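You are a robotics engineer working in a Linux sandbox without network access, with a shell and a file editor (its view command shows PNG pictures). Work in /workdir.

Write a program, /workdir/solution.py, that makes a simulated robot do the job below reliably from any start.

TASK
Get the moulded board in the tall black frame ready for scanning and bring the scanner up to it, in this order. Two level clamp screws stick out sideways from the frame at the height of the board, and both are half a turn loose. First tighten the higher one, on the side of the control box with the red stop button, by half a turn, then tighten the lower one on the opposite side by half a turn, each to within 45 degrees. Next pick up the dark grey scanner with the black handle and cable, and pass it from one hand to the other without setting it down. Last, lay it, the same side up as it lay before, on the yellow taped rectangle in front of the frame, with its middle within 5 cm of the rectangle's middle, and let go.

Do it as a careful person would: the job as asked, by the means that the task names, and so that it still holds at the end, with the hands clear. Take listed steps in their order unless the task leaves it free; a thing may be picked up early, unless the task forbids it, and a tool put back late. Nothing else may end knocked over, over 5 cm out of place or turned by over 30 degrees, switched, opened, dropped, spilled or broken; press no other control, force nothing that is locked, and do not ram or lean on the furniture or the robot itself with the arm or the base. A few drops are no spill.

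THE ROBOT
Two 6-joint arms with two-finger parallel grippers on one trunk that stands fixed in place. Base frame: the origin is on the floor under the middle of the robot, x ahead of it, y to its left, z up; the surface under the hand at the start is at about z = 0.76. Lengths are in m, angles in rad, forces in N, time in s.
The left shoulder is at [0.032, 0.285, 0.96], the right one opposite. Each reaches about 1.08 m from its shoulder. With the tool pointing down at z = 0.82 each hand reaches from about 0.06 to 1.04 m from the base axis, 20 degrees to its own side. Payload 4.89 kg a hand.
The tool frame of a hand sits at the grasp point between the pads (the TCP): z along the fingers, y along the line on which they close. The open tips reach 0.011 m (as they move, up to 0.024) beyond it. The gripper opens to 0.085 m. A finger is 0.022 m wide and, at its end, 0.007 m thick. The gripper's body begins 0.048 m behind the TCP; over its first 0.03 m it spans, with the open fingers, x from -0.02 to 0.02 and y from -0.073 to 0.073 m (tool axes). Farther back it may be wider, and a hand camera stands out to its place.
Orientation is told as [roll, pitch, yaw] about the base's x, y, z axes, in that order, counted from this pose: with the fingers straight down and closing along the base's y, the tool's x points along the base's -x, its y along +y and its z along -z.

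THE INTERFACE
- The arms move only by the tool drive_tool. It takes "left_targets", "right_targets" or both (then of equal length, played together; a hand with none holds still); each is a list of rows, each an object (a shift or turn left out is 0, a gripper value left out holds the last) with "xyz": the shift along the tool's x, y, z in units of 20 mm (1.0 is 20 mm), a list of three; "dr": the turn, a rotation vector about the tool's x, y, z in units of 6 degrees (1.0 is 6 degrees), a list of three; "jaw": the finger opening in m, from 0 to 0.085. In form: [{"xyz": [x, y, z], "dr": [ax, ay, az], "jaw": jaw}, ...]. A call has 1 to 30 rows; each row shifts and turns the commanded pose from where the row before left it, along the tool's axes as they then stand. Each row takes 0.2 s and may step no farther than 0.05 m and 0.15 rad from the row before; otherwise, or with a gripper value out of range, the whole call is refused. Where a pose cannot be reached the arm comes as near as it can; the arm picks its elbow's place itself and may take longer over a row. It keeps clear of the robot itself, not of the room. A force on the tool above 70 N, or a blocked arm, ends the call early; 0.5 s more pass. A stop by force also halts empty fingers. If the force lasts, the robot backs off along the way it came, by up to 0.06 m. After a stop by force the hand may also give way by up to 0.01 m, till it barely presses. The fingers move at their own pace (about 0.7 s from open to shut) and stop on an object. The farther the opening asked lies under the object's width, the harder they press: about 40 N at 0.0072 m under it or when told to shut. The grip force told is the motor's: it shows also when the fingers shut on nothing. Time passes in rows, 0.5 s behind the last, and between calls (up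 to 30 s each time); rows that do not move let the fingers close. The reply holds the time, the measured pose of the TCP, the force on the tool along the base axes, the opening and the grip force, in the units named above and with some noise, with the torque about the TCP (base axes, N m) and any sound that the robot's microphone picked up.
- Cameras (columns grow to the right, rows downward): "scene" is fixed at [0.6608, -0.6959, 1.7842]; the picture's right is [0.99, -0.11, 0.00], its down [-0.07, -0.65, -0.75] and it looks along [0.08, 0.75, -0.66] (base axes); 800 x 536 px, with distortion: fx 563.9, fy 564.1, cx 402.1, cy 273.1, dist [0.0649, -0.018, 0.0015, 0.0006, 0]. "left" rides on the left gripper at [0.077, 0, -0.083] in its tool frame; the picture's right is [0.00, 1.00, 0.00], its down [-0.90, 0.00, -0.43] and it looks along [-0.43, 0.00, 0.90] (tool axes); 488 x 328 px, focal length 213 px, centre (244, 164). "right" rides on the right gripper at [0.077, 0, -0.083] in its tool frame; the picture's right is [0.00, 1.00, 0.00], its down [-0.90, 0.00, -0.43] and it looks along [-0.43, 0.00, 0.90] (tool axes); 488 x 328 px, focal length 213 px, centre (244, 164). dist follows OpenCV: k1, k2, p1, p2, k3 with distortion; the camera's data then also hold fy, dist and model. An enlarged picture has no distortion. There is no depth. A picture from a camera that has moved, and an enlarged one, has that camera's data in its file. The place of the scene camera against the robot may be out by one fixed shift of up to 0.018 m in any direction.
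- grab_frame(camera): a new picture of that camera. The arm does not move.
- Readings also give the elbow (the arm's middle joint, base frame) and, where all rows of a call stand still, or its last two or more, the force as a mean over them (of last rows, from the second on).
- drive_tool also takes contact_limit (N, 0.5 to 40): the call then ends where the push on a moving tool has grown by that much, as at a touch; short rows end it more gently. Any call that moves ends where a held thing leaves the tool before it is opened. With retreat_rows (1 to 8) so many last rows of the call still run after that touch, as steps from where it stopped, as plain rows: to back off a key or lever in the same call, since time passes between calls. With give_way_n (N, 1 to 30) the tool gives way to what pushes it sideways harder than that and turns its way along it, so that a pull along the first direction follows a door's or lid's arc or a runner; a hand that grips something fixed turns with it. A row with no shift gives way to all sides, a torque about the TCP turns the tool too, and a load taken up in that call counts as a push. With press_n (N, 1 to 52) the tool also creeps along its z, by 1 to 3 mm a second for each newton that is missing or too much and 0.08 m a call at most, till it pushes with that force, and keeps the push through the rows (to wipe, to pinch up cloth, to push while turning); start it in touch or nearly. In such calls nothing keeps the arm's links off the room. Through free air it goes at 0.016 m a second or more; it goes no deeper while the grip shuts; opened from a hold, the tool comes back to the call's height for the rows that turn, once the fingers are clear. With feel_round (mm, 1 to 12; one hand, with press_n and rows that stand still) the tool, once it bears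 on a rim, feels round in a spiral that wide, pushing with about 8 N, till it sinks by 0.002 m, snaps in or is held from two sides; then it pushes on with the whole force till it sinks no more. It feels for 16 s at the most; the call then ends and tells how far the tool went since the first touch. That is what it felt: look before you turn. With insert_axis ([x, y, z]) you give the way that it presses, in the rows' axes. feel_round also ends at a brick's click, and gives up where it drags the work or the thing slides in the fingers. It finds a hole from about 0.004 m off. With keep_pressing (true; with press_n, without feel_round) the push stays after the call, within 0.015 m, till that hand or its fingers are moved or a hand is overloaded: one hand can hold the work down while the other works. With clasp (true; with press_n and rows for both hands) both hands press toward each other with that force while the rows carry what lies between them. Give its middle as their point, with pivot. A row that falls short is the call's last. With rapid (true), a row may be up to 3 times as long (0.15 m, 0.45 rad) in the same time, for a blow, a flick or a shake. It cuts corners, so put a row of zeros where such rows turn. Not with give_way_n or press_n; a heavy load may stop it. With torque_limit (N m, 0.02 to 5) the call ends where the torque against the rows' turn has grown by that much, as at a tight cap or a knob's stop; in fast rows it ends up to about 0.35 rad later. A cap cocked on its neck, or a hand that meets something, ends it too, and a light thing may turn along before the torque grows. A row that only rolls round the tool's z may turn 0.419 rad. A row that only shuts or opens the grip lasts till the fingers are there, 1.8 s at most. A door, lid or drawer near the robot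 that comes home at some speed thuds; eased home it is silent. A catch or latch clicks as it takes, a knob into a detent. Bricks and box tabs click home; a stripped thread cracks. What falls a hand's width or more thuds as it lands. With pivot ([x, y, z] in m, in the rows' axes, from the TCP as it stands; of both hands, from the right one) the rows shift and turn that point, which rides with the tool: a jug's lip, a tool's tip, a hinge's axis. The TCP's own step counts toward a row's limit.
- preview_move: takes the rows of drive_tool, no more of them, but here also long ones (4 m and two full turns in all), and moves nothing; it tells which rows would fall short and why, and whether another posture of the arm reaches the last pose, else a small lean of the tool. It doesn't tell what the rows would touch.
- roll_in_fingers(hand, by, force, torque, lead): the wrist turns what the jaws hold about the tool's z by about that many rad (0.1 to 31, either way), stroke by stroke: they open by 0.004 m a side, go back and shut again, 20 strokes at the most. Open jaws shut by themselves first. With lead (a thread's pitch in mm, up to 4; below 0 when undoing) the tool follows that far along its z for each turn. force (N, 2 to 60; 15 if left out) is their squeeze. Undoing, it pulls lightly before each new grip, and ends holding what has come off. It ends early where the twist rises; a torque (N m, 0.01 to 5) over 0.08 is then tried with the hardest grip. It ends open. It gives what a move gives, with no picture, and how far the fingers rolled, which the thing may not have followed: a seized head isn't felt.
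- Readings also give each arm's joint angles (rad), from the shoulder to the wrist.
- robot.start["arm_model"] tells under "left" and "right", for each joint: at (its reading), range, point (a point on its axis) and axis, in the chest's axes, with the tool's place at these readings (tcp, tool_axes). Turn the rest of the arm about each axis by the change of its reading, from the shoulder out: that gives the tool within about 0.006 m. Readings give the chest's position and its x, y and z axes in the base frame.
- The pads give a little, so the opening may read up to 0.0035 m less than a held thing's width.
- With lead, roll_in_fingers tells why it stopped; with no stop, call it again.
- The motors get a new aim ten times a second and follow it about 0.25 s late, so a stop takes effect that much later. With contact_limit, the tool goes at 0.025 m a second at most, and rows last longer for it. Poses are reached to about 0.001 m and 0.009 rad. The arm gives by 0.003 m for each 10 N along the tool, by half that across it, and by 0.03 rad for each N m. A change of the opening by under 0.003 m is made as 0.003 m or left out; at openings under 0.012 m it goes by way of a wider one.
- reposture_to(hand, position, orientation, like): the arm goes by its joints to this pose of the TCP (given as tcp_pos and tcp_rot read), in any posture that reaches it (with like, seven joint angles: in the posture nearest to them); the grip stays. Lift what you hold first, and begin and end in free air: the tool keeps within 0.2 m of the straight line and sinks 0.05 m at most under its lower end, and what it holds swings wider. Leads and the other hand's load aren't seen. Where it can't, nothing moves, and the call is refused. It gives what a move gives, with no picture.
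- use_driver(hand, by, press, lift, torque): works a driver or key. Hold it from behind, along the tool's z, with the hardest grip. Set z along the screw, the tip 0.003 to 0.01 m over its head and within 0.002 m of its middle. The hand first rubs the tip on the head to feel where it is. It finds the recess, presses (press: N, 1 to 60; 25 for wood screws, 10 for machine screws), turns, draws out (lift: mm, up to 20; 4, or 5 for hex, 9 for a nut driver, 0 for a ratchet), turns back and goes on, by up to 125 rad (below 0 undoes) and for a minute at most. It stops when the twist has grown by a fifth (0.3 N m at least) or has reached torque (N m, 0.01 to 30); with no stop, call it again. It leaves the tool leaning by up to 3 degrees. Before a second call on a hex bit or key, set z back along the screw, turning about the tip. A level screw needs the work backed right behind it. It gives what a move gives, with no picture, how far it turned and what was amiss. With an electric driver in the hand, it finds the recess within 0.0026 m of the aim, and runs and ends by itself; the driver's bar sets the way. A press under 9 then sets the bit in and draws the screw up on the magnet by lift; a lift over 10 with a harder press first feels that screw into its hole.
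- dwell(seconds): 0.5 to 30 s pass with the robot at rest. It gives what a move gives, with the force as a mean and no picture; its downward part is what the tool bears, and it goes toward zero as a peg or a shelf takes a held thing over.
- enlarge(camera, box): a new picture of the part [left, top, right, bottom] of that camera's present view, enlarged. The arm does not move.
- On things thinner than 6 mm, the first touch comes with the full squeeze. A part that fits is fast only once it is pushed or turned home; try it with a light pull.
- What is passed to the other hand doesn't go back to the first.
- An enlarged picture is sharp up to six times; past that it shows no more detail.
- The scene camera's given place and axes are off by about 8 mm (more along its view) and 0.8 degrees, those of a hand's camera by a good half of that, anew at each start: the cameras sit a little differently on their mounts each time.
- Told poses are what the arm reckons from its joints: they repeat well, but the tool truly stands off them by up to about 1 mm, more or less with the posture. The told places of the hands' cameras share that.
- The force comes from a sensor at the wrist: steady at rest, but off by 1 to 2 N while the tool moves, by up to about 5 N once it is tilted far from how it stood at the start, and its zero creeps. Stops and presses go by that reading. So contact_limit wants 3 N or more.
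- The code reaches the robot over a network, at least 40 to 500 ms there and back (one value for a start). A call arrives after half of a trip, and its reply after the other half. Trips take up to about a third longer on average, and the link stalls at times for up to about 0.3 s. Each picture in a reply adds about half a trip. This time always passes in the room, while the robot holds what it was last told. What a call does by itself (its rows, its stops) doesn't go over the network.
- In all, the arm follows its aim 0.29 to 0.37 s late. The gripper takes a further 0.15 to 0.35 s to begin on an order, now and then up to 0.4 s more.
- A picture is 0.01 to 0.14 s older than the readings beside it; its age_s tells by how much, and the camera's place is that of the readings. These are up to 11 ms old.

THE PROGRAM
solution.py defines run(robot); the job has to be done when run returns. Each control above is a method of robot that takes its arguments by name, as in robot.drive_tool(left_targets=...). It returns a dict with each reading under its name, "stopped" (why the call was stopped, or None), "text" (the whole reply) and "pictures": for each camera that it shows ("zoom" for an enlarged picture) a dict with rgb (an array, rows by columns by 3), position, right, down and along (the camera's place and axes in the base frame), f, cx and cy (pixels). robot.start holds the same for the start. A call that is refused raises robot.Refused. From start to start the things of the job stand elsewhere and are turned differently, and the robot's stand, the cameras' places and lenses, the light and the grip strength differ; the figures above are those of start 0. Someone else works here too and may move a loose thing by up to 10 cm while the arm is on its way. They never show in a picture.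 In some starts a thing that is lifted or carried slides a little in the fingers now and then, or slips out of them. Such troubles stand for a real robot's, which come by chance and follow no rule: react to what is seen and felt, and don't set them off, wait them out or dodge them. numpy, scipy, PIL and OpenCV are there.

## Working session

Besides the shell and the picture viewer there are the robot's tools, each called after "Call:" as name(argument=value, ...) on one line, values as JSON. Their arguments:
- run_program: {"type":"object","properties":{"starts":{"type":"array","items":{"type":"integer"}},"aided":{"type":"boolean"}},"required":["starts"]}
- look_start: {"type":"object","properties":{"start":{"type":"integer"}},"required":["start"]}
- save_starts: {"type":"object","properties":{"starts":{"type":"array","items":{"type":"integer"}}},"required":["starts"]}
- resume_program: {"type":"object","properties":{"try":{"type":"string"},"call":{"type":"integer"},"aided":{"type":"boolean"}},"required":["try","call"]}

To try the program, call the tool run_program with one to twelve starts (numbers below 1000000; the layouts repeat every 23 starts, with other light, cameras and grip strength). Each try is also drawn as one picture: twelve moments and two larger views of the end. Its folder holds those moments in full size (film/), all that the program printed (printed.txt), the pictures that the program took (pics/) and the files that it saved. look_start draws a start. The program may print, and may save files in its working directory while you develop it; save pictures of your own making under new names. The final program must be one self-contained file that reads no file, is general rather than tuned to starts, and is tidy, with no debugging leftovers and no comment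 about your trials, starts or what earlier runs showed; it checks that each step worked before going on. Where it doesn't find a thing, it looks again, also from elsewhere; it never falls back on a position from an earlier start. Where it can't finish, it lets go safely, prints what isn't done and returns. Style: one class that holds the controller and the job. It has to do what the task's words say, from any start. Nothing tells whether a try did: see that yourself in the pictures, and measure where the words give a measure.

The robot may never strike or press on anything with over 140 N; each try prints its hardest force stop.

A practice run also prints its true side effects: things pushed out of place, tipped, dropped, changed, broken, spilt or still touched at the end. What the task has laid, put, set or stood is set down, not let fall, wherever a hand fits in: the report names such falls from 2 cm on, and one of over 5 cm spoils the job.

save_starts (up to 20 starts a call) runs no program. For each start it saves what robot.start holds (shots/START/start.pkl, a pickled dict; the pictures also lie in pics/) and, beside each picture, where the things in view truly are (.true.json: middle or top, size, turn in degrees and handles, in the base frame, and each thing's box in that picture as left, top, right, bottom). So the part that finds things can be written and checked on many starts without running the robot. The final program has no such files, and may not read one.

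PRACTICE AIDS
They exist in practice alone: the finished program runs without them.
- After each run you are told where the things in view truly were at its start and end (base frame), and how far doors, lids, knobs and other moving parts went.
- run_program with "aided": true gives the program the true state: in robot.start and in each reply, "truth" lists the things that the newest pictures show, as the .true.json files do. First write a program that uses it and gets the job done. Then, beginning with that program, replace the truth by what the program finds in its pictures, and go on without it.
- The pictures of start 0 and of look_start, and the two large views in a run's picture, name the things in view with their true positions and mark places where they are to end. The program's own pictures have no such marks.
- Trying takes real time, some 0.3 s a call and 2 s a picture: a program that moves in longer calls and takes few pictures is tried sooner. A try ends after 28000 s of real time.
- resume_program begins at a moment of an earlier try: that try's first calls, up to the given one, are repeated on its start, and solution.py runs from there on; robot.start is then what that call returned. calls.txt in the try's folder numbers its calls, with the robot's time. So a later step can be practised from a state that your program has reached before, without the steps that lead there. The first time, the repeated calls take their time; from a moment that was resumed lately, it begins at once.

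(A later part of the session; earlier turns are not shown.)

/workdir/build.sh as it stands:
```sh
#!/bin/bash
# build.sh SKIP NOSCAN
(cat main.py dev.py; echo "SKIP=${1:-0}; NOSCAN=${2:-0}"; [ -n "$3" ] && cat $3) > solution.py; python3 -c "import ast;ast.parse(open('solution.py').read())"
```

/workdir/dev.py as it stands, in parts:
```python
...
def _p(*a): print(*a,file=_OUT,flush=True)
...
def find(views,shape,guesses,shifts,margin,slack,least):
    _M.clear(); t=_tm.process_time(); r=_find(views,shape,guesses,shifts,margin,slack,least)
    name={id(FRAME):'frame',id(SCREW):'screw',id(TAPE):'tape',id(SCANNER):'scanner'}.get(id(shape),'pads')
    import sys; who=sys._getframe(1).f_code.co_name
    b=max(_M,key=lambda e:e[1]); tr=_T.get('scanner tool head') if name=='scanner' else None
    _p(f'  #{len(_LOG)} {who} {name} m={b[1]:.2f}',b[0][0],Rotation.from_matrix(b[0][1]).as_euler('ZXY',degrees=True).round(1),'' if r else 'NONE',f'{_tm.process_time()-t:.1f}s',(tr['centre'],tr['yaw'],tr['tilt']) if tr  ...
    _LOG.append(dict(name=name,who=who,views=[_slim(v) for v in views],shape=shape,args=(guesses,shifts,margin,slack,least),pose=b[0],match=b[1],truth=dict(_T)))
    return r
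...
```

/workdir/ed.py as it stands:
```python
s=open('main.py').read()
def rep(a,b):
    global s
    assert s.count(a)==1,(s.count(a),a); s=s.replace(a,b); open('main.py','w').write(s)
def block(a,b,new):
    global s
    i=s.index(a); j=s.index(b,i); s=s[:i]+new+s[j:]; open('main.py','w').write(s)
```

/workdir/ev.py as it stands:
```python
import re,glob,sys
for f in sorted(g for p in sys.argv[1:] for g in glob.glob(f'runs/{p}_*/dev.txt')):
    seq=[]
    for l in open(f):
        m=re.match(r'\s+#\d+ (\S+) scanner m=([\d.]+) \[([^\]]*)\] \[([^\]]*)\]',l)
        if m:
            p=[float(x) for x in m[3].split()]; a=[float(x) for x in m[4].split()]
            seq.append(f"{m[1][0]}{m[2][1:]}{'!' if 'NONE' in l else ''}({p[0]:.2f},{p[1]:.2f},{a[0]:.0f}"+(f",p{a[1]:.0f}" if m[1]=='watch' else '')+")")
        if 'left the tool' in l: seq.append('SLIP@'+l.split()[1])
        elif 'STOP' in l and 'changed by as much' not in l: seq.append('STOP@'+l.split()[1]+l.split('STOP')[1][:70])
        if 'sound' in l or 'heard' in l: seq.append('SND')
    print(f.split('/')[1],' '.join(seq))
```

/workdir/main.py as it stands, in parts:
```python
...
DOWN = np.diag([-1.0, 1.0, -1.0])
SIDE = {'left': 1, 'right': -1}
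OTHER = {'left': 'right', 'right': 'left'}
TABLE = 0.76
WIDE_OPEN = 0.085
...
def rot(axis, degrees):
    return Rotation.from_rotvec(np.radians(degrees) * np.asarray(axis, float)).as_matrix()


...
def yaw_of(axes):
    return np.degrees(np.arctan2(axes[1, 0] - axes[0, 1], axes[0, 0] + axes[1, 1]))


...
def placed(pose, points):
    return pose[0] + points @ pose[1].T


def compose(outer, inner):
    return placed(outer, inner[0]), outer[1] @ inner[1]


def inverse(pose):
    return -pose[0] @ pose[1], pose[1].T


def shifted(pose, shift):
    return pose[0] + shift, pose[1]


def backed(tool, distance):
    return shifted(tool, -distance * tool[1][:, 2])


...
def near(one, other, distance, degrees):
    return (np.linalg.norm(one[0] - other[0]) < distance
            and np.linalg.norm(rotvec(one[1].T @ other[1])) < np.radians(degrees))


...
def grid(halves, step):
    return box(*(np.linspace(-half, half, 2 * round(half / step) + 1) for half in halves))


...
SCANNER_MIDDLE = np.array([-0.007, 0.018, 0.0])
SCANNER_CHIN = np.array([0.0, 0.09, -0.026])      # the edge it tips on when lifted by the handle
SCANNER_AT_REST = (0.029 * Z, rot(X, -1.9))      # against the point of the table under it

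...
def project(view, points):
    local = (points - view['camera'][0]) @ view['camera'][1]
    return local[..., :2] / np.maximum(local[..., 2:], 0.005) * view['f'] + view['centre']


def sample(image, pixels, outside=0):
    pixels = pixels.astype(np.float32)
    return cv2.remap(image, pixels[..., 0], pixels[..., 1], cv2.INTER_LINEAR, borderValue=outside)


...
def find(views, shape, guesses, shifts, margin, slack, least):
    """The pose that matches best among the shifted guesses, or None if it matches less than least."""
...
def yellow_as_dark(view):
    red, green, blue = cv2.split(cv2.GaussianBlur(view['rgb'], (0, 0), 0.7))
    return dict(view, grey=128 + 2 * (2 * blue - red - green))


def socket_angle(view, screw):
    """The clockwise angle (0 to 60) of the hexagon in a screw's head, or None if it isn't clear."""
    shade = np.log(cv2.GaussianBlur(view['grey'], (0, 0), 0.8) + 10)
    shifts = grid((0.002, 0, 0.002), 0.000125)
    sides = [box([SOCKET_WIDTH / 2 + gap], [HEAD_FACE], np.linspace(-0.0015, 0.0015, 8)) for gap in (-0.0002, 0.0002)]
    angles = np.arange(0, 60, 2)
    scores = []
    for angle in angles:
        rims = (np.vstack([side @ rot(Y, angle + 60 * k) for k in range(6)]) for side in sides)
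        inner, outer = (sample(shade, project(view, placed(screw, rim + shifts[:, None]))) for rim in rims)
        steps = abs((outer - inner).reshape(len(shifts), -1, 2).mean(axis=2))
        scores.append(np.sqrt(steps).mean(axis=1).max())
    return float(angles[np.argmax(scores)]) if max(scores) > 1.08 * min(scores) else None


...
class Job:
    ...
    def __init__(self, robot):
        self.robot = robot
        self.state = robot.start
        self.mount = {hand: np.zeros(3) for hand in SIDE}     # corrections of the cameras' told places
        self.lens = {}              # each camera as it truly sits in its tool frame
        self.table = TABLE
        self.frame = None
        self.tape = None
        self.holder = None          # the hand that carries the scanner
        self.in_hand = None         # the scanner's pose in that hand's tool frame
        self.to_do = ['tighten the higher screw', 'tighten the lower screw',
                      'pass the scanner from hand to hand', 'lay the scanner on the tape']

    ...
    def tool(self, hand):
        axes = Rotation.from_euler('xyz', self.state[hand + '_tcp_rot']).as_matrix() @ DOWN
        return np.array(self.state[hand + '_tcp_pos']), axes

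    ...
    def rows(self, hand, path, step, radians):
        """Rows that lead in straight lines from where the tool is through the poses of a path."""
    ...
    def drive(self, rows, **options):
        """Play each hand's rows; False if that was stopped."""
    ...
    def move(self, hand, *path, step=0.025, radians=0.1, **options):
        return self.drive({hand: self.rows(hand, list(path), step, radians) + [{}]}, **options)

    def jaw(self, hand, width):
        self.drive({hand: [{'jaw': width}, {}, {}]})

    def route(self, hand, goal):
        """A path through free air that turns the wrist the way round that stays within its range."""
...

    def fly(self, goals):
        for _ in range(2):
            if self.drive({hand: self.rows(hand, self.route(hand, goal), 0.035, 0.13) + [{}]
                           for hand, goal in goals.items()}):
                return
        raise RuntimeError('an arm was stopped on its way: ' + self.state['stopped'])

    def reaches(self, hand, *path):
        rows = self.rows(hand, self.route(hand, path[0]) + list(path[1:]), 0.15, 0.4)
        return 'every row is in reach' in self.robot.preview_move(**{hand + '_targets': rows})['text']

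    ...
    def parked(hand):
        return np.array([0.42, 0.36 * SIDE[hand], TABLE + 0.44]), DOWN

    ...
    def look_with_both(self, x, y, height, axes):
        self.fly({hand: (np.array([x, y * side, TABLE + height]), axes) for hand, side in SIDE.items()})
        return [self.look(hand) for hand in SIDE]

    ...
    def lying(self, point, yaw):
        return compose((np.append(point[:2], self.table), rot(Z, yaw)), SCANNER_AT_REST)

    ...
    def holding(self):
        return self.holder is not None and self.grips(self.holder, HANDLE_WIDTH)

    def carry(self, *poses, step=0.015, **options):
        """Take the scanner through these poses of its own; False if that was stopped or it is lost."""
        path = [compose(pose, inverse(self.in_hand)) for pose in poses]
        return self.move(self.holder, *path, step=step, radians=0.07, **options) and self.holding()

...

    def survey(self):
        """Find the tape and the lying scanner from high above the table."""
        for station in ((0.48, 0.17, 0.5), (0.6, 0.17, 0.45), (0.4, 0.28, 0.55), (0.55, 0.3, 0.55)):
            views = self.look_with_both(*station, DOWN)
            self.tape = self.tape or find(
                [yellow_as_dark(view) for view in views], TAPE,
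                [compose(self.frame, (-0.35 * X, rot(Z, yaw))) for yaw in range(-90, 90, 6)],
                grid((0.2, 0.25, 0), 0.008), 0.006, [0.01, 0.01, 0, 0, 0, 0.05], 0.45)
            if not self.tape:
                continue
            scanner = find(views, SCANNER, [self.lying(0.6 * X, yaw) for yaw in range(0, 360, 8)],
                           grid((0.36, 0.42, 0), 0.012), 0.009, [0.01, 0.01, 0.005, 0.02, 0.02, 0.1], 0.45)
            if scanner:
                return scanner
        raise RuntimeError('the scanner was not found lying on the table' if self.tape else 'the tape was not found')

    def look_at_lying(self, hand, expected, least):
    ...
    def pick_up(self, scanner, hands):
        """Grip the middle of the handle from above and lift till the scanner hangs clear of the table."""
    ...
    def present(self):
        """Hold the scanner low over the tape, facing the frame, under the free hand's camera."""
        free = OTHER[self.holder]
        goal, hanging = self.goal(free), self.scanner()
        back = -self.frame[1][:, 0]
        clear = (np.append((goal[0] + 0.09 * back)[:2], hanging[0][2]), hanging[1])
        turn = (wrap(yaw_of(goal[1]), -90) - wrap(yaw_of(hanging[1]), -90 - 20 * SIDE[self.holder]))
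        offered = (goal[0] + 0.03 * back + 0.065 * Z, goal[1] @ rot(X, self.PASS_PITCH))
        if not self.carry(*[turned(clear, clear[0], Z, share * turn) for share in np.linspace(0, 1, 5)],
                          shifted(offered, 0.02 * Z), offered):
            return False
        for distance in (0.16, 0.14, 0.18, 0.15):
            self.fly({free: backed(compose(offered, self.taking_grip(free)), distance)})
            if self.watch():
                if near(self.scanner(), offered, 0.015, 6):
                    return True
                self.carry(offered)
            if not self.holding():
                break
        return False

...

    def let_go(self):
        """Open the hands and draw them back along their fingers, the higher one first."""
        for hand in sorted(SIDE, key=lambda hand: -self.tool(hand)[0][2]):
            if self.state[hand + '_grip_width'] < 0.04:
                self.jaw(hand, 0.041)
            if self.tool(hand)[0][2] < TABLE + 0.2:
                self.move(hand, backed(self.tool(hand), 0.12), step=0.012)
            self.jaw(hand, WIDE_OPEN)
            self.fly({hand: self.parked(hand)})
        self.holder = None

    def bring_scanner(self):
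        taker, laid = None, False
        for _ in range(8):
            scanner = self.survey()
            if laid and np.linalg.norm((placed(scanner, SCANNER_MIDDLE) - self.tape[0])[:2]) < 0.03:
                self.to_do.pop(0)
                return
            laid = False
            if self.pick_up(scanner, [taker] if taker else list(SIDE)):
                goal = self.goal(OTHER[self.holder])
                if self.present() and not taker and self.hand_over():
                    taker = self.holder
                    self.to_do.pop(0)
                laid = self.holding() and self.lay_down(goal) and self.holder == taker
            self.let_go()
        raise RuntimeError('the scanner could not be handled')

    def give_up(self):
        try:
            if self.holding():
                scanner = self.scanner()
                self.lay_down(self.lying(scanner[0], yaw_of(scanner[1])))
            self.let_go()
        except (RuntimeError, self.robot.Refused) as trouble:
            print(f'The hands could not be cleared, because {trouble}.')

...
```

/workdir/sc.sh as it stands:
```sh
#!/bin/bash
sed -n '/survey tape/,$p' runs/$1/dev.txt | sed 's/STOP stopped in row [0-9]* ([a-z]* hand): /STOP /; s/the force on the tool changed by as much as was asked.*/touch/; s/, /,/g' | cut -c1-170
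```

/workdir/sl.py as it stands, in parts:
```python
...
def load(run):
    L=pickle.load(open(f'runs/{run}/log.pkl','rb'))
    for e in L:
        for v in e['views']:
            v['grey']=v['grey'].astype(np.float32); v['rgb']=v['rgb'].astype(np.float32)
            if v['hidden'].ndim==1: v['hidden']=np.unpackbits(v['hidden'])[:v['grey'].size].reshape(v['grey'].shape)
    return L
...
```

```bash
cd /workdir && python3 - <<'E'
from ed import *
rep('''SCANNER_AT_REST =''','''SCANNER_LABEL = np.array([0.0, 0.082, 0.026])     # a yellow sticker that tells its two flat sides apart
SCANNER_AT_REST =''')
rep('''SCANNER_AT_REST = (0.029 * Z, rot(X, -1.9))      #''','''SCANNER_AT_REST = (0.029 * Z, rot(X, -1.9))       #''')
rep('''def socket_angle(view, screw):''','''def label_shows(view, scanner):
    patch = SCANNER_LABEL + grid((0.01, 0.005, 0), 0.001)
    pixels = project(view, placed(scanner, np.array([patch, patch - 0.027 * Y])))
    label, casing = sample(yellow_as_dark(view)['grey'], pixels, 128)
    return np.median(casing) - label.min() > 150


def socket_angle(view, screw):''')
block('''    def fly(self, goals):''','''    def reaches(''','''    def fly(self, goals):
        """Take empty hands through free air; after a stop, go on slowly and by feel."""
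        for care in ({}, {'contact_limit': 12}):
            if self.drive({hand: self.rows(hand, self.route(hand, goal), 0.035, 0.13) + [{}]
                           for hand, goal in goals.items()}, **care):
                return
        raise RuntimeError('an arm was stopped on its way: ' + self.state['stopped'])

''')
block('''    def survey(self):''','''            self.tape = self.tape or find(''','''    def survey(self):
        """Find the tape and the lying scanner from high above the table, and note which side is up."""
        for y, height in ((0.17, 0.5), (0.28, 0.55), (0.14, 0.42)):
            views = [view for x in (0.47, 0.6) for view in self.look_with_both(x, y, height, DOWN)]
''')
rep('''            if scanner:
                return scanner
''','''            if scanner:
                self.sides_up.append(any(label_shows(view, scanner) for view in views))
                return scanner
''')
rep('''        self.holder = None          # the hand''','''        self.sides_up = []          # whether the scanner's label showed, at each survey
        self.holder = None          # the hand''')
rep('''            if self.tool(hand)[0][2] < TABLE + 0.2:
                self.move(hand, backed(self.tool(hand), 0.12), step=0.012)
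            self.jaw(hand, WIDE_OPEN)
            self.fly({hand: self.parked(hand)})
''','''            if not near(self.tool(hand), self.parked(hand), 0.05, 20):
                self.move(hand, backed(self.tool(hand), 0.12), step=0.012)
                self.jaw(hand, WIDE_OPEN)
                self.fly({hand: self.parked(hand)})
''')
block('''    def bring_scanner(self):''','''    def give_up(''','''    def bring_scanner(self):
        """Pick up, pass and lay down; after a slip begin again, with the second hand once it has taken over."""
        taker = None
        scanner = self.survey()
        for _ in range(8):
            laid = False
            if self.pick_up(scanner, [taker] if taker else list(SIDE)):
                goal = self.goal(OTHER[self.holder])
                if self.present() and not taker and self.hand_over():
                    taker = self.holder
                    self.to_do.pop(0)
                laid = self.holding() and self.lay_down(goal) and self.holder == taker
            self.let_go()
            scanner = self.survey()
            if laid and np.linalg.norm((placed(scanner, SCANNER_MIDDLE) - self.tape[0])[:2]) < 0.03:
                break
        else:
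            raise RuntimeError('the scanner could not be handled')
        if self.sides_up[-1] != self.sides_up[0]:
            raise RuntimeError('the scanner lies on the tape with its other side up')
        self.to_do.pop(0)

''')
E
cat > fault.py <<'E'

_KEY={KEYS}
_run0=run
def run(robot):
    k=min(_KEY,key=lambda s:np.linalg.norm(np.array(_KEY[s][0])-[t for t in robot.start['truth'] if t['name']=='scanner tool head'][0]['centre'])) if any(t['name']=='scanner tool head' for t in robot.start['truth']) else None
    mode=_KEY[k][1] if k is not None else ''
    _p('FAULT',k,mode); used=[]
    def drop(s):
        h=s.holder; _p('inject drop',h); s.jaw(h,0.036); s.move(h,backed(s.tool(h),0.04)); s.jaw(h,0.0)
    ho,ld,wa,pu,la=Job.hand_over,Job.lay_down,Job.watch,Job.pick_up,Job.look_at_lying
    def lay_down(s,goal):
        if mode=='drop2' and not used:
            used.append(1); s.carry(shifted(goal,0.04*Z)); drop(s)
        return ld(s,goal)
    def hand_over(s):
        if mode=='nohand' and not used: used.append(1); return False
        if mode=='giveup': raise RuntimeError('test')
        if mode=='drop1' and not used: used.append(1); drop(s)
        if mode=='miss' and not used:
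            used.append(1); s.in_hand=compose(inverse(s.tool(s.holder)),shifted(s.scanner(),0.02*s.scanner()[1][:,1]))
        return ho(s)
    def watch(s):
        if mode=='slide2' and not used and len(s.to_do)==1:
            used.append(1); h=s.holder; s.drive({h:[{'jaw':0.0305},{},{}]}); s.jaw(h,0.0)
        return wa(s)
    Job.hand_over,Job.lay_down,Job.watch=hand_over,lay_down,watch
    _run0(robot)
E
cat > mkfault.py <<'E'
import sys,json,glob
K={}
for a in sys.argv[1:]:
    s,mode=a.split(':'); T={}
    for f in glob.glob(f'shots/{int(s)%23}/pics/*.true.json'):
        d=json.load(open(f)); d=d if isinstance(d,list) else d.get('things',d)
        for t in d: T[t['name']]=t
    K[int(s)]=(T['scanner tool head']['centre'],mode)
open('extra.py','w').write(open('fault.py').read().replace('{KEYS}',repr(K)))
E
python3 mkfault.py 8:drop2 4:drop2 12:nohand 17:giveup 18:drop1 21:miss 0:slide2 && ./build.sh 1 0 extra.py
```

```text
(no output)
```

Call:
run_program(starts=[8,4,12,17,18,21,0], aided=true)

```text
start 8: the program ran to its end; ended at 238 s after 101 calls; force stops 0; side effects: none; picture: runs/019_start8/film.png
truly, at the start (base frame, m): upper clamp screw middle [1.066, 0.232, 1.168], turned to 180.0 degrees (shut 0.0, open 720.0); lower clamp screw middle [1.066, -0.24, 1.121], turned to 180.0 degrees (shut 0.0, open 720.0); scanner tool head middle [0.645, 0.035, 0.792], turned 58.0 degrees; taped scan spot top [0.795, 0.02, 0.76], turned -90.0 degrees
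truly, at the end (base frame, m): upper clamp screw middle [1.066, 0.232, 1.168], turned to 180.0 degrees (shut 0.0, open 720.0); lower clamp screw middle [1.066, -0.24, 1.121], turned to 180.0 degrees (shut 0.0, open 720.0); scanner tool head middle [0.776, 0.022, 0.792], turned -75.0 degrees; taped scan spot top [0.795, 0.02, 0.76], turned -90.0 degrees
truly, parts that move: upper clamp screw turns from 0 (shut) to 720 (open) degrees: 180 at the start, 180 to 180 on the way, 180 at the end; lower clamp screw turns from 0 (shut) to 720 (open) degrees: 180 at the start, 180 to 180 on the way, 180 at the end; target frame turns from 0 (shut) to 270 (open) degrees: 0 at the start, 0 to 0 on the way, 0 at the end; long clamp pad slides from 0 (shut) to 2 (open) mm: 0 at the start, 0 to 0 on the way, 0 at the end; scan button slides from 0 (shut) to 3 (open) mm: -0 at the start, -0 to -0 on the way, -0 at the end; lower clamp pad slides from 0 (shut) to 2 (open) mm: 0.6 at the start, 0.6 to 0.6 on the way, 0.6 at the end; long clamp screw turns from 0 (shut) to 720 (open) degrees: 0 at the start, 0 to 0 on the way, 0 at the end; power switch turns from -13 (shut) to 13 (open) degrees: 13 at the start, 13 to 13 on the way, 13 at the end
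Done: both screws are tightened and the scanner lies on the tape.

start 4: the program ran to its end; ended at 197 s after 101 calls; force stops 0; side effects: none; picture: runs/019_start4/film.png
truly, at the start (base frame, m): upper clamp screw middle [1.066, 0.232, 1.168], turned to 180.0 degrees (shut 0.0, open 720.0); lower clamp screw middle [1.065, -0.24, 1.121], turned to 180.0 degrees (shut 0.0, open 720.0); scanner tool head middle [0.558, 0.02, 0.792], turned 88.0 degrees; taped scan spot top [0.795, 0.02, 0.76], turned -90.0 degrees
truly, at the end (base frame, m): upper clamp screw middle [1.066, 0.232, 1.168], turned to 180.0 degrees (shut 0.0, open 720.0); lower clamp screw middle [1.065, -0.24, 1.121], turned to 180.0 degrees (shut 0.0, open 720.0); scanner tool head middle [0.774, 0.025, 0.792], turned -74.0 degrees; taped scan spot top [0.795, 0.02, 0.76], turned -90.0 degrees
truly, parts that move: upper clamp screw turns from 0 (shut) to 720 (open) degrees: 180 at the start, 180 to 180 on the way, 180 at the end; lower clamp screw turns from 0 (shut) to 720 (open) degrees: 180 at the start, 180 to 180 on the way, 180 at the end; scan button slides from 0 (shut) to 3 (open) mm: -0 at the start, -0 to -0 on the way, -0 at the end; power switch turns from -13 (shut) to 13 (open) degrees: 13 at the start, 13 to 13 on the way, 13 at the end; target frame turns from 0 (shut) to 270 (open) degrees: 0 at the start, 0 to 0 on the way, 0 at the end; lower clamp pad slides from 0 (shut) to 2 (open) mm: 0.6 at the start, 0.6 to 0.6 on the way, 0.6 at the end; long clamp pad slides from 0 (shut) to 2 (open) mm: 0 at the start, 0 to 0 on the way, 0 at the end; long clamp screw turns from 0 (shut) to 720 (open) degrees: 0 at the start, 0 to 0 on the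 way, 0 at the end
Done: both screws are tightened and the scanner lies on the tape.

start 12: the program ran to its end; ended at 224 s after 100 calls; force stops 0; side effects: none; picture: runs/019_start12/film.png
truly, at the start (base frame, m): upper clamp screw middle [1.066, 0.232, 1.168], turned to 180.0 degrees (shut 0.0, open 720.0); lower clamp screw middle [1.065, -0.24, 1.121], turned to 180.0 degrees (shut 0.0, open 720.0); scanner tool head middle [0.552, -0.084, 0.792], turned 65.0 degrees; taped scan spot top [0.795, 0.02, 0.76], turned -90.0 degrees
truly, at the end (base frame, m): upper clamp screw middle [1.066, 0.232, 1.168], turned to 180.0 degrees (shut 0.0, open 720.0); lower clamp screw middle [1.065, -0.24, 1.121], turned to 180.0 degrees (shut 0.0, open 720.0); scanner tool head middle [0.778, 0.021, 0.792], turned -76.0 degrees; taped scan spot top [0.795, 0.02, 0.76], turned -90.0 degrees
truly, parts that move: upper clamp screw turns from 0 (shut) to 720 (open) degrees: 180 at the start, 180 to 180 on the way, 180 at the end; lower clamp screw turns from 0 (shut) to 720 (open) degrees: 180 at the start, 180 to 180 on the way, 180 at the end; scan button slides from 0 (shut) to 3 (open) mm: -0 at the start, -0 to -0 on the way, -0 at the end; power switch turns from -13 (shut) to 13 (open) degrees: 13 at the start, 13 to 13 on the way, 13 at the end; save button slides from 0 (shut) to 3 (open) mm: -0 at the start, -0 to -0 on the way, -0 at the end; calibrate button slides from 0 (shut) to 3 (open) mm: -0 at the start, -0 to -0 on the way, -0 at the end; target frame turns from 0 (shut) to 270 (open) degrees: 0 at the start, 0 to 0 on the way, 0 at the end; upper clamp pad slides from 0 (shut) to 2 (open) mm: 0.6 at the start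, 0.6 to 0.6 on the way, 0.6 at the end
Done: both screws are tightened and the scanner lies on the tape.

start 17: the program ran to its end; ended at 113 s after 51 calls; force stops 0; side effects: none; picture: runs/019_start17/film.png
truly, at the start (base frame, m): upper clamp screw middle [1.066, 0.232, 1.168], turned to 180.0 degrees (shut 0.0, open 720.0); lower clamp screw middle [1.065, -0.24, 1.121], turned to 180.0 degrees (shut 0.0, open 720.0); scanner tool head middle [0.579, -0.051, 0.792], turned 30.0 degrees; taped scan spot top [0.795, 0.02, 0.76], turned -90.0 degrees
truly, at the end (base frame, m): upper clamp screw middle [1.066, 0.232, 1.168], turned to 180.0 degrees (shut 0.0, open 720.0); lower clamp screw middle [1.065, -0.24, 1.121], turned to 180.0 degrees (shut 0.0, open 720.0); scanner tool head middle [0.748, 0.021, 0.792], turned -75.0 degrees
truly, parts that move: upper clamp screw turns from 0 (shut) to 720 (open) degrees: 180 at the start, 180 to 180 on the way, 180 at the end; lower clamp screw turns from 0 (shut) to 720 (open) degrees: 180 at the start, 180 to 180 on the way, 180 at the end; power switch turns from -13 (shut) to 13 (open) degrees: 13 at the start, 13 to 13 on the way, 13 at the end; save button slides from 0 (shut) to 3 (open) mm: -0 at the start, -0 to -0 on the way, -0 at the end; calibrate button slides from 0 (shut) to 3 (open) mm: -0 at the start, -0 to -0 on the way, -0 at the end; scan button slides from 0 (shut) to 3 (open) mm: -0 at the start, -0 to -0 on the way, -0 at the end; target frame turns from 0 (shut) to 270 (open) degrees: 0 at the start, 0 to 0 on the way, 0 at the end; upper clamp pad slides from 0 (shut) to 2 (open) mm: 0.6 at the start, 0.6 to 0.6 on the way, 0.6 at the end
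Stopped, because test. Not done: pass the scanner from hand to hand; lay the scanner on the tape.

start 18: the program ran to its end; ended at 205 s after 102 calls; force stops 0; side effects: none; picture: runs/019_start18/film.png
truly, at the start (base frame, m): upper clamp screw middle [1.066, 0.232, 1.168], turned to 180.0 degrees (shut 0.0, open 720.0); lower clamp screw middle [1.065, -0.24, 1.121], turned to 180.0 degrees (shut 0.0, open 720.0); scanner tool head middle [0.557, -0.039, 0.792], turned -139.0 degrees; taped scan spot top [0.795, 0.02, 0.76], turned -90.0 degrees
truly, at the end (base frame, m): upper clamp screw middle [1.066, 0.232, 1.168], turned to 180.0 degrees (shut 0.0, open 720.0); lower clamp screw middle [1.065, -0.24, 1.121], turned to 180.0 degrees (shut 0.0, open 720.0); scanner tool head middle [0.782, 0.024, 0.792], turned -75.0 degrees; taped scan spot top [0.795, 0.02, 0.76], turned -90.0 degrees
truly, parts that move: upper clamp screw turns from 0 (shut) to 720 (open) degrees: 180 at the start, 180 to 180 on the way, 180 at the end; lower clamp screw turns from 0 (shut) to 720 (open) degrees: 180 at the start, 180 to 180 on the way, 180 at the end; scan button slides from 0 (shut) to 3 (open) mm: -0 at the start, -0 to -0 on the way, -0 at the end; power switch turns from -13 (shut) to 13 (open) degrees: 13 at the start, 13 to 13 on the way, 13 at the end; save button slides from 0 (shut) to 3 (open) mm: -0 at the start, -0 to -0 on the way, -0 at the end; calibrate button slides from 0 (shut) to 3 (open) mm: -0 at the start, -0 to -0 on the way, -0 at the end; target frame turns from 0 (shut) to 270 (open) degrees: 0 at the start, 0 to 0 on the way, 0 at the end; upper clamp pad slides from 0 (shut) to 2 (open) mm: 0.6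 at the start, 0.6 to 0.6 on the way, 0.6 at the end
Done: both screws are tightened and the scanner lies on the tape.

start 21: the program ran to its end; ended at 142 s after 73 calls; force stops 0; side effects: none; picture: runs/019_start21/film.png
truly, at the start (base frame, m): upper clamp screw middle [1.066, 0.232, 1.168], turned to 180.0 degrees (shut 0.0, open 720.0); lower clamp screw middle [1.065, -0.24, 1.121], turned to 180.0 degrees (shut 0.0, open 720.0); scanner tool head middle [0.472, -0.111, 0.792], turned -138.0 degrees; taped scan spot top [0.795, 0.02, 0.76], turned -90.0 degrees
truly, at the end (base frame, m): upper clamp screw middle [1.066, 0.232, 1.168], turned to 180.0 degrees (shut 0.0, open 720.0); lower clamp screw middle [1.065, -0.24, 1.121], turned to 180.0 degrees (shut 0.0, open 720.0); scanner tool head middle [0.776, 0.029, 0.792], turned -74.0 degrees; taped scan spot top [0.795, 0.02, 0.76], turned -90.0 degrees
truly, parts that move: upper clamp screw turns from 0 (shut) to 720 (open) degrees: 180 at the start, 180 to 180 on the way, 180 at the end; lower clamp screw turns from 0 (shut) to 720 (open) degrees: 180 at the start, 180 to 180 on the way, 180 at the end; power switch turns from -13 (shut) to 13 (open) degrees: 13 at the start, 13 to 13 on the way, 13 at the end; save button slides from 0 (shut) to 3 (open) mm: -0 at the start, -0 to -0 on the way, -0 at the end; calibrate button slides from 0 (shut) to 3 (open) mm: -0 at the start, -0 to -0 on the way, -0 at the end; scan button slides from 0 (shut) to 3 (open) mm: -0 at the start, -0 to -0 on the way, -0 at the end; target frame turns from 0 (shut) to 270 (open) degrees: 0 at the start, 0 to 0 on the way, 0 at the end; long clamp pad slides from 0 (shut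) to 2 (open) mm: 0 at the start, 0 to 0 on the way, 0 at the end
Done: both screws are tightened and the scanner lies on the tape.

start 0: the program ran to its end; ended at 224 s after 103 calls; force stops 0; side effects: none; picture: runs/019_start0/film.png
truly, at the start (base frame, m): upper clamp screw middle [1.066, 0.232, 1.168], turned to 180.0 degrees (shut 0.0, open 720.0); lower clamp screw middle [1.065, -0.24, 1.121], turned to 180.0 degrees (shut 0.0, open 720.0); scanner tool head middle [0.625, -0.045, 0.792], turned 72.0 degrees; taped scan spot top [0.795, 0.02, 0.76], turned -90.0 degrees
truly, at the end (base frame, m): upper clamp screw middle [1.066, 0.232, 1.168], turned to 180.0 degrees (shut 0.0, open 720.0); lower clamp screw middle [1.065, -0.24, 1.121], turned to 180.0 degrees (shut 0.0, open 720.0); scanner tool head middle [0.781, 0.033, 0.792], turned -104.0 degrees; taped scan spot top [0.795, 0.02, 0.76], turned -90.0 degrees
truly, parts that move: upper clamp screw turns from 0 (shut) to 720 (open) degrees: 180 at the start, 180 to 180 on the way, 180 at the end; lower clamp screw turns from 0 (shut) to 720 (open) degrees: 180 at the start, 180 to 180 on the way, 180 at the end; scan button slides from 0 (shut) to 3 (open) mm: -0 at the start, -0 to -0 on the way, -0 at the end; power switch turns from -13 (shut) to 13 (open) degrees: 13 at the start, 13 to 13 on the way, 13 at the end; save button slides from 0 (shut) to 3 (open) mm: -0 at the start, -0 to -0 on the way, -0 at the end; calibrate button slides from 0 (shut) to 3 (open) mm: -0 at the start, -0 to -0 on the way, -0 at the end; target frame turns from 0 (shut) to 270 (open) degrees: 0 at the start, 0 to 0 on the way, 0 at the end; lower clamp pad slides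 from 0 (shut) to 2 (open) mm: 0.6 at the start, 0.6 to 0.6 on the way, 0.6 at the end
Done: both screws are tightened and the scanner lies on the tape.
```

```bash
cd /workdir && python3 ev.py 019 | cut -c1-600; ./sc.sh 019_start8 | sed -n '/inject/,$p' | grep -v "jaw<let_go\|jaw<pick" ; ./sc.sh 019_start21 | sed -n '/watch/,$p' | head -24
```

```text
019_start0 s.82(0.63,-0.03,71) l.85(0.63,-0.03,71) l.75(0.63,-0.03,71) l.71(0.63,-0.03,71) w.88(0.75,0.01,-74,p8) s.76(0.79,-0.01,-65) l.80(0.78,-0.01,-65) l.66(0.78,-0.01,-65) l.78(0.78,-0.01,-65) w.86(0.75,0.02,-105,p8) w.85(0.75,0.02,-105,p8) w.88(0.78,0.02,-105,p0) s.83(0.78,0.02,-104)
019_start12 s.83(0.56,-0.07,66) l.89(0.56,-0.07,66) l.75(0.56,-0.07,66) l.84(0.56,-0.07,66) w.85(0.75,0.01,-75,p9) w.82(0.78,0.01,-76,p-2) s.78(0.78,0.01,-75) l.86(0.78,0.01,-75) l.72(0.78,0.01,-75) l.83(0.78,0.01,-75) w.84(0.75,0.01,-75,p10) w.69(0.78,0.01,-75,p-2) s.78(0.78,0.01,-75)
019_start17 s.87(0.59,-0.04,30) l.86(0.59,-0.04,30) l.65(0.59,-0.04,30) l.77(0.59,-0.04,30) w.74(0.75,0.01,-75,p8) w.78(0.75,0.01,-76,p-3)
019_start18 s.67(0.55,-0.05,-140) l.88(0.55,-0.05,-139) l.69(0.55,-0.05,-139) l.71(0.55,-0.05,-139) w.81(0.75,0.01,-76,p6) s.75(0.75,0.01,-78) l.88(0.75,0.01,-78) l.71(0.75,0.01,-78) l.73(0.75,0.01,-78) w.82(0.75,0.01,-76,p9) w.68(0.79,0.01,-75,p-4) s.70(0.79,0.01,-75)
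019_start21 s.85(0.46,-0.12,-138) l.84(0.46,-0.12,-138) l.65(0.46,-0.12,-138) l.74(0.46,-0.12,-138) w.85(0.75,0.01,-75,p8) w.81(0.75,0.01,-76,p7) w.66(0.78,0.01,-74,p-2) s.79(0.78,0.02,-74)
019_start4 s.85(0.56,0.04,87) l.89(0.56,0.03,87) l.80(0.56,0.03,87) l.83(0.56,0.03,87) w.85(0.75,0.02,-105,p8) s.78(0.78,0.02,-108) l.83(0.78,0.02,-108) l.72(0.78,0.02,-108) l.73(0.78,0.02,-108) w.86(0.75,0.01,-77,p6) w.85(0.78,0.01,-76,p-2) s.78(0.78,0.01,-74)
019_start8 s.86(0.65,0.05,59) l.86(0.65,0.05,58) l.73(0.65,0.05,58) l.84(0.65,0.05,58) w.95(0.74,0.02,-105,p7) s.90(0.77,0.02,-103) l.89(0.78,0.02,-103) l.76(0.78,0.02,-103) l.80(0.78,0.02,-103) w.88(0.75,0.01,-75,p8) w.87(0.78,0.01,-75,p-2) s.82(0.78,0.01,-75)
inject drop right
114 jaw<drop r p=[0.7761,0.0135,0.8338] F=[-0.2,-1.1,-0.6] w=0.0358 g=0.1  
115 move<drop r p=[0.7723,-0.005,0.8726] F=[0.3,-1.0,-0.7] w=0.0358 g=0.0  
118 jaw<drop r p=[0.7723,-0.0048,0.8725] F=[0.3,-1.2,-0.7] w=0.0 g=34.0  
120 move<carry r p=[0.776,0.0135,0.8425] F=[-0.2,-1.0,-0.6] w=0.0 g=34.2  
123 move<let_go l p=[0.5523,0.069,1.0088] F=[-0.8,-1.4,-0.9] w=0.0602 g=0.0  
134 move<let_go r p=[0.7654,-0.0399,0.9494] F=[0.2,-1.0,-0.7] w=0.0406 g=0.0  
  #13 survey scanner m=0.90 [0.7745 0.0215 0.7925] [-103.    -1.8   -0.2]  4.2s ([0.779,0.037,0.792],-103.0,0)
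  #14 look_at_lying scanner m=0.89 [0.7761 0.0225 0.7912] [-103.1   -2.1   -0.1]  0.1s ([0.779,0.037,0.792],-103.0,0)
  #15 look_at_lying scanner m=0.76 [0.7763 0.023  0.7917] [-103.1   -2.1   -0.2]  0.1s ([0.779,0.037,0.792],-103.0,0)
165 move<pick_up r p=[0.7367,0.0319,0.8509] F=[-0.1,-0.2,0.0] w=0.0848 g=0.0  
171 move<pick_up r p=[0.736,0.0329,0.7899] F=[-0.2,0.0,-0.1] w=0.0547 g=0.1  
  #16 look_at_lying scanner m=0.80 [0.7761 0.0232 0.791 ] [-103.1   -2.    -0.1]  0.1s ([0.779,0.037,0.792],-103.0,0)
179 move<pick_up r p=[0.7909,0.02,0.8934] F=[-0.1,-0.5,-11.2] w=0.0317 g=41.8  
187 move<carry r p=[0.7112,-0.0029,0.8563] F=[0.4,-1.2,-10.6] w=0.0317 g=41.7  
188 move<carry r p=[0.7109,-0.0034,0.8472] F=[0.6,-1.0,-10.1] w=0.0317 g=42.2  
  #17 watch scanner m=0.88 [0.7497 0.007  0.8553] [-75.    7.9   2.2]  0.3s ([0.745,0.021,0.857],-75.0,9)
198 move<carry r p=[0.7405,-0.0035,0.8382] F=[0.3,-1.0,-10.6] w=0.0317 g=41.4  
  #18 watch scanner m=0.87 [0.78   0.0065 0.8397] [-75.3  -1.8  -0.1]  0.2s ([0.776,0.021,0.841],-75.0,2)
202 move<carry r p=[0.7406,-0.004,0.8054] F=[0.7,-0.9,-10.1] w=0.0317 g=41.7  
206 move<carry r p=[0.7399,-0.0034,0.7892] F=[-0.6,-1.4,-8.0] w=0.0317 g=41.7 STOP touch
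210 move<let_go l p=[0.6804,0.1232,1.1061] F=[-0.8,-1.1,-0.6] w=0.0848 g=0.2  
224 move<let_go r p=[0.6706,-0.0188,0.8842] F=[0.7,-0.6,-0.4] w=0.0406 g=0.0  
  #19 survey scanner m=0.82 [0.779  0.0061 0.7924] [-74.7  -1.9   0.1]  4.8s ([0.776,0.022,0.792],-75.0,0)
  #12 watch scanner m=0.85 [0.751 0.01  0.856] [-74.8   8.   -1. ]  0.2s ([0.745,0.025,0.858],-75.0,10)
74 jaw<hand_over l p=[0.7081,0.0786,0.9987] F=[-0.6,0.5,0.8] w=0.0525 g=0.1  
76 move<hand_over l p=[0.7521,0.0408,0.9153] F=[-0.8,0.4,0.3] w=0.0525 g=0.1  
78 move<hand_over l p=[0.7568,0.0342,0.9] F=[-1.3,0.5,-0.2] w=0.0525 g=0.4 STOP touch
79 jaw<hand_over l p=[0.7566,0.0342,0.9009] F=[-0.9,1.4,0.0] w=0.0525 g=0.5  
82 move<hand_over l p=[0.7203,0.098,1.0317] F=[-0.7,0.1,-0.2] w=0.0525 g=0.1  
84 jaw<hand_over l p=[0.7206,0.0981,1.0315] F=[-0.2,0.3,-0.4] w=0.0851 g=0.1  
  #13 watch scanner m=0.81 [0.7512 0.0083 0.8528] [-75.5   7.3  -0.8]  0.2s ([0.745,0.023,0.855],-75.0,9)
87 jaw<hand_over l p=[0.7208,0.0981,1.0313] F=[-0.2,0.6,-0.5] w=0.0525 g=0.0  
89 move<hand_over l p=[0.7343,0.0345,0.9094] F=[-0.7,0.6,0.6] w=0.0525 g=0.1  
93 move<hand_over l p=[0.7482,0.0095,0.8569] F=[-0.8,-0.2,0.3] w=0.0525 g=0.1  
94 jaw<hand_over l p=[0.7485,0.0096,0.8567] F=[-1.5,0.4,0.8] w=0.0385 g=0.1  
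97 move<hand_over l p=[0.7511,0.0109,0.8564] F=[-2.8,-0.3,-0.8] w=0.0385 g=0.3 STOP touch
99 jaw<hand_over l p=[0.7507,0.0112,0.8569] F=[-2.7,2.0,1.3] w=0.0314 g=34.1  
102 jaw<hand_over r p=[0.7141,-0.0005,0.8443] F=[-0.7,0.5,1.4] w=0.0599 g=0.0  
105 move<hand_over r p=[0.6424,-0.0196,0.9251] F=[-0.7,0.4,1.1] w=0.0599 g=0.0  
107 move<carry l p=[0.7813,0.0166,0.8438] F=[-1.1,-0.2,-4.1] w=0.0314 g=33.9  
  #14 watch scanner m=0.66 [0.7822 0.0143 0.839 ] [-74.3  -2.4  -0.4]  0.3s ([0.776,0.028,0.841],-74.0,2)
110 move<carry l p=[0.7807,0.0158,0.8117] F=[0.0,-0.4,-4.5] w=0.0314 g=33.0  
115 move<carry l p=[0.7809,0.0164,0.794] F=[-0.3,-0.3,1.6] w=0.0314 g=34.4 STOP touch
118 move<let_go r p=[0.5591,-0.0404,1.0086] F=[-0.8,1.1,0.9] w=0.0599 g=0.1  
120 jaw<let_go r p=[0.5589,-0.0414,1.0084] F=[-1.0,0.8,1.0] w=0.0847 g=0.1  
126 jaw<let_go l p=[0.7801,0.0169,0.7942] F=[-1.0,0.1,1.0] w=0.0407 g=0.1  
129 move<let_go l p=[0.7665,0.0683,0.9015] F=[-1.3,-0.1,-0.1] w=0.0407 g=0.1  
```

```bash
cd /workdir && ./sc.sh 019_start0 | sed -n '/hand_over/,$p' | head -24 | tail -17
```

```text
101 move<hand_over r p=[0.6411,-0.0202,0.927] F=[1.3,-1.6,-0.2] w=0.06 g=0.1  
103 move<carry l p=[0.7804,0.0117,0.8434] F=[-1.5,0.7,-3.8] w=0.0316 g=40.2  
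105 watch<lay_down l p=[0.7807,0.012,0.8439] F=[-0.3,1.1,0.5] w=0.0307 g=0.0  
107 jaw<watch l p=[0.7807,0.012,0.8439] F=[-0.2,0.8,0.2] w=0.0 g=32.3  
111 move<let_go r p=[0.5574,-0.043,1.0102] F=[1.0,-1.3,-0.7] w=0.06 g=0.1  
113 jaw<let_go r p=[0.5575,-0.043,1.0102] F=[1.2,-1.4,-0.6] w=0.0848 g=0.1  
118 jaw<let_go l p=[0.7801,0.0118,0.8435] F=[-0.7,0.4,0.7] w=0.0413 g=0.0  
122 move<let_go l p=[0.7688,0.065,0.9536] F=[-0.7,0.8,-0.3] w=0.0413 g=0.1  
124 jaw<let_go l p=[0.7688,0.0648,0.9535] F=[-0.8,0.4,-0.1] w=0.0852 g=0.1  
  #13 survey scanner m=0.76 [ 0.7851 -0.0099  0.7913] [-64.8  -1.5   0.1]  4.3s ([0.777,0.003,0.792],-65.0,0)
  #14 look_at_lying scanner m=0.80 [ 0.784  -0.0101  0.79  ] [-64.7  -1.8  -0.1]  0.1s ([0.777,0.003,0.792],-65.0,0)
  #15 look_at_lying scanner m=0.66 [ 0.7835 -0.0104  0.7907] [-64.8  -2.   -0.1]  0.1s ([0.777,0.003,0.792],-65.0,0)
151 move<pick_up l p=[0.7473,-0.0277,0.8489] F=[-0.8,-0.1,0.2] w=0.0852 g=0.0  
153 jaw<pick_up l p=[0.7474,-0.0268,0.8489] F=[-0.6,-0.4,0.4] w=0.0552 g=0.0  
156 move<pick_up l p=[0.7455,-0.0289,0.7893] F=[-0.2,0.0,0.7] w=0.0552 g=0.1  
  #16 look_at_lying scanner m=0.78 [ 0.7833 -0.0105  0.7903] [-64.8  -1.8  -0. ]  0.1s ([0.777,0.003,0.792],-65.0,0)
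159 jaw<pick_up l p=[0.7455,-0.0288,0.7894] F=[-0.4,-0.8,0.5] w=0.0316 g=39.8  
```

```bash
cd /workdir && python3 - <<'E'
from ed import *
rep('''"""Hold the scanner low over the tape, facing the frame, under the free hand's camera."""''','''"""Hold the scanner just short of the tape, facing the frame, under the free hand's camera."""''')
rep("goal[0] + 0.09 * back","goal[0] + 0.12 * back")
rep("goal[0] + 0.03 * back","goal[0] + 0.07 * back")
rep('''    def let_go(self):''','''    def lay_aside(self):
        if self.holding():
            scanner = self.scanner()
            self.lay_down(self.lying(scanner[0], yaw_of(scanner[1])))

    def let_go(self):''')
rep('''                laid = self.holding() and self.lay_down(goal) and self.holder == taker
''','''                laid = self.holder == taker and self.holding() and self.lay_down(goal)
            if not laid:
                self.lay_aside()
''')
rep('''            if self.holding():
                scanner = self.scanner()
                self.lay_down(self.lying(scanner[0], yaw_of(scanner[1])))
            self.let_go()
        except''','''            self.lay_aside()
            self.let_go()
        except''')
E
./build.sh 0 0
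```

```text
(no output)
```

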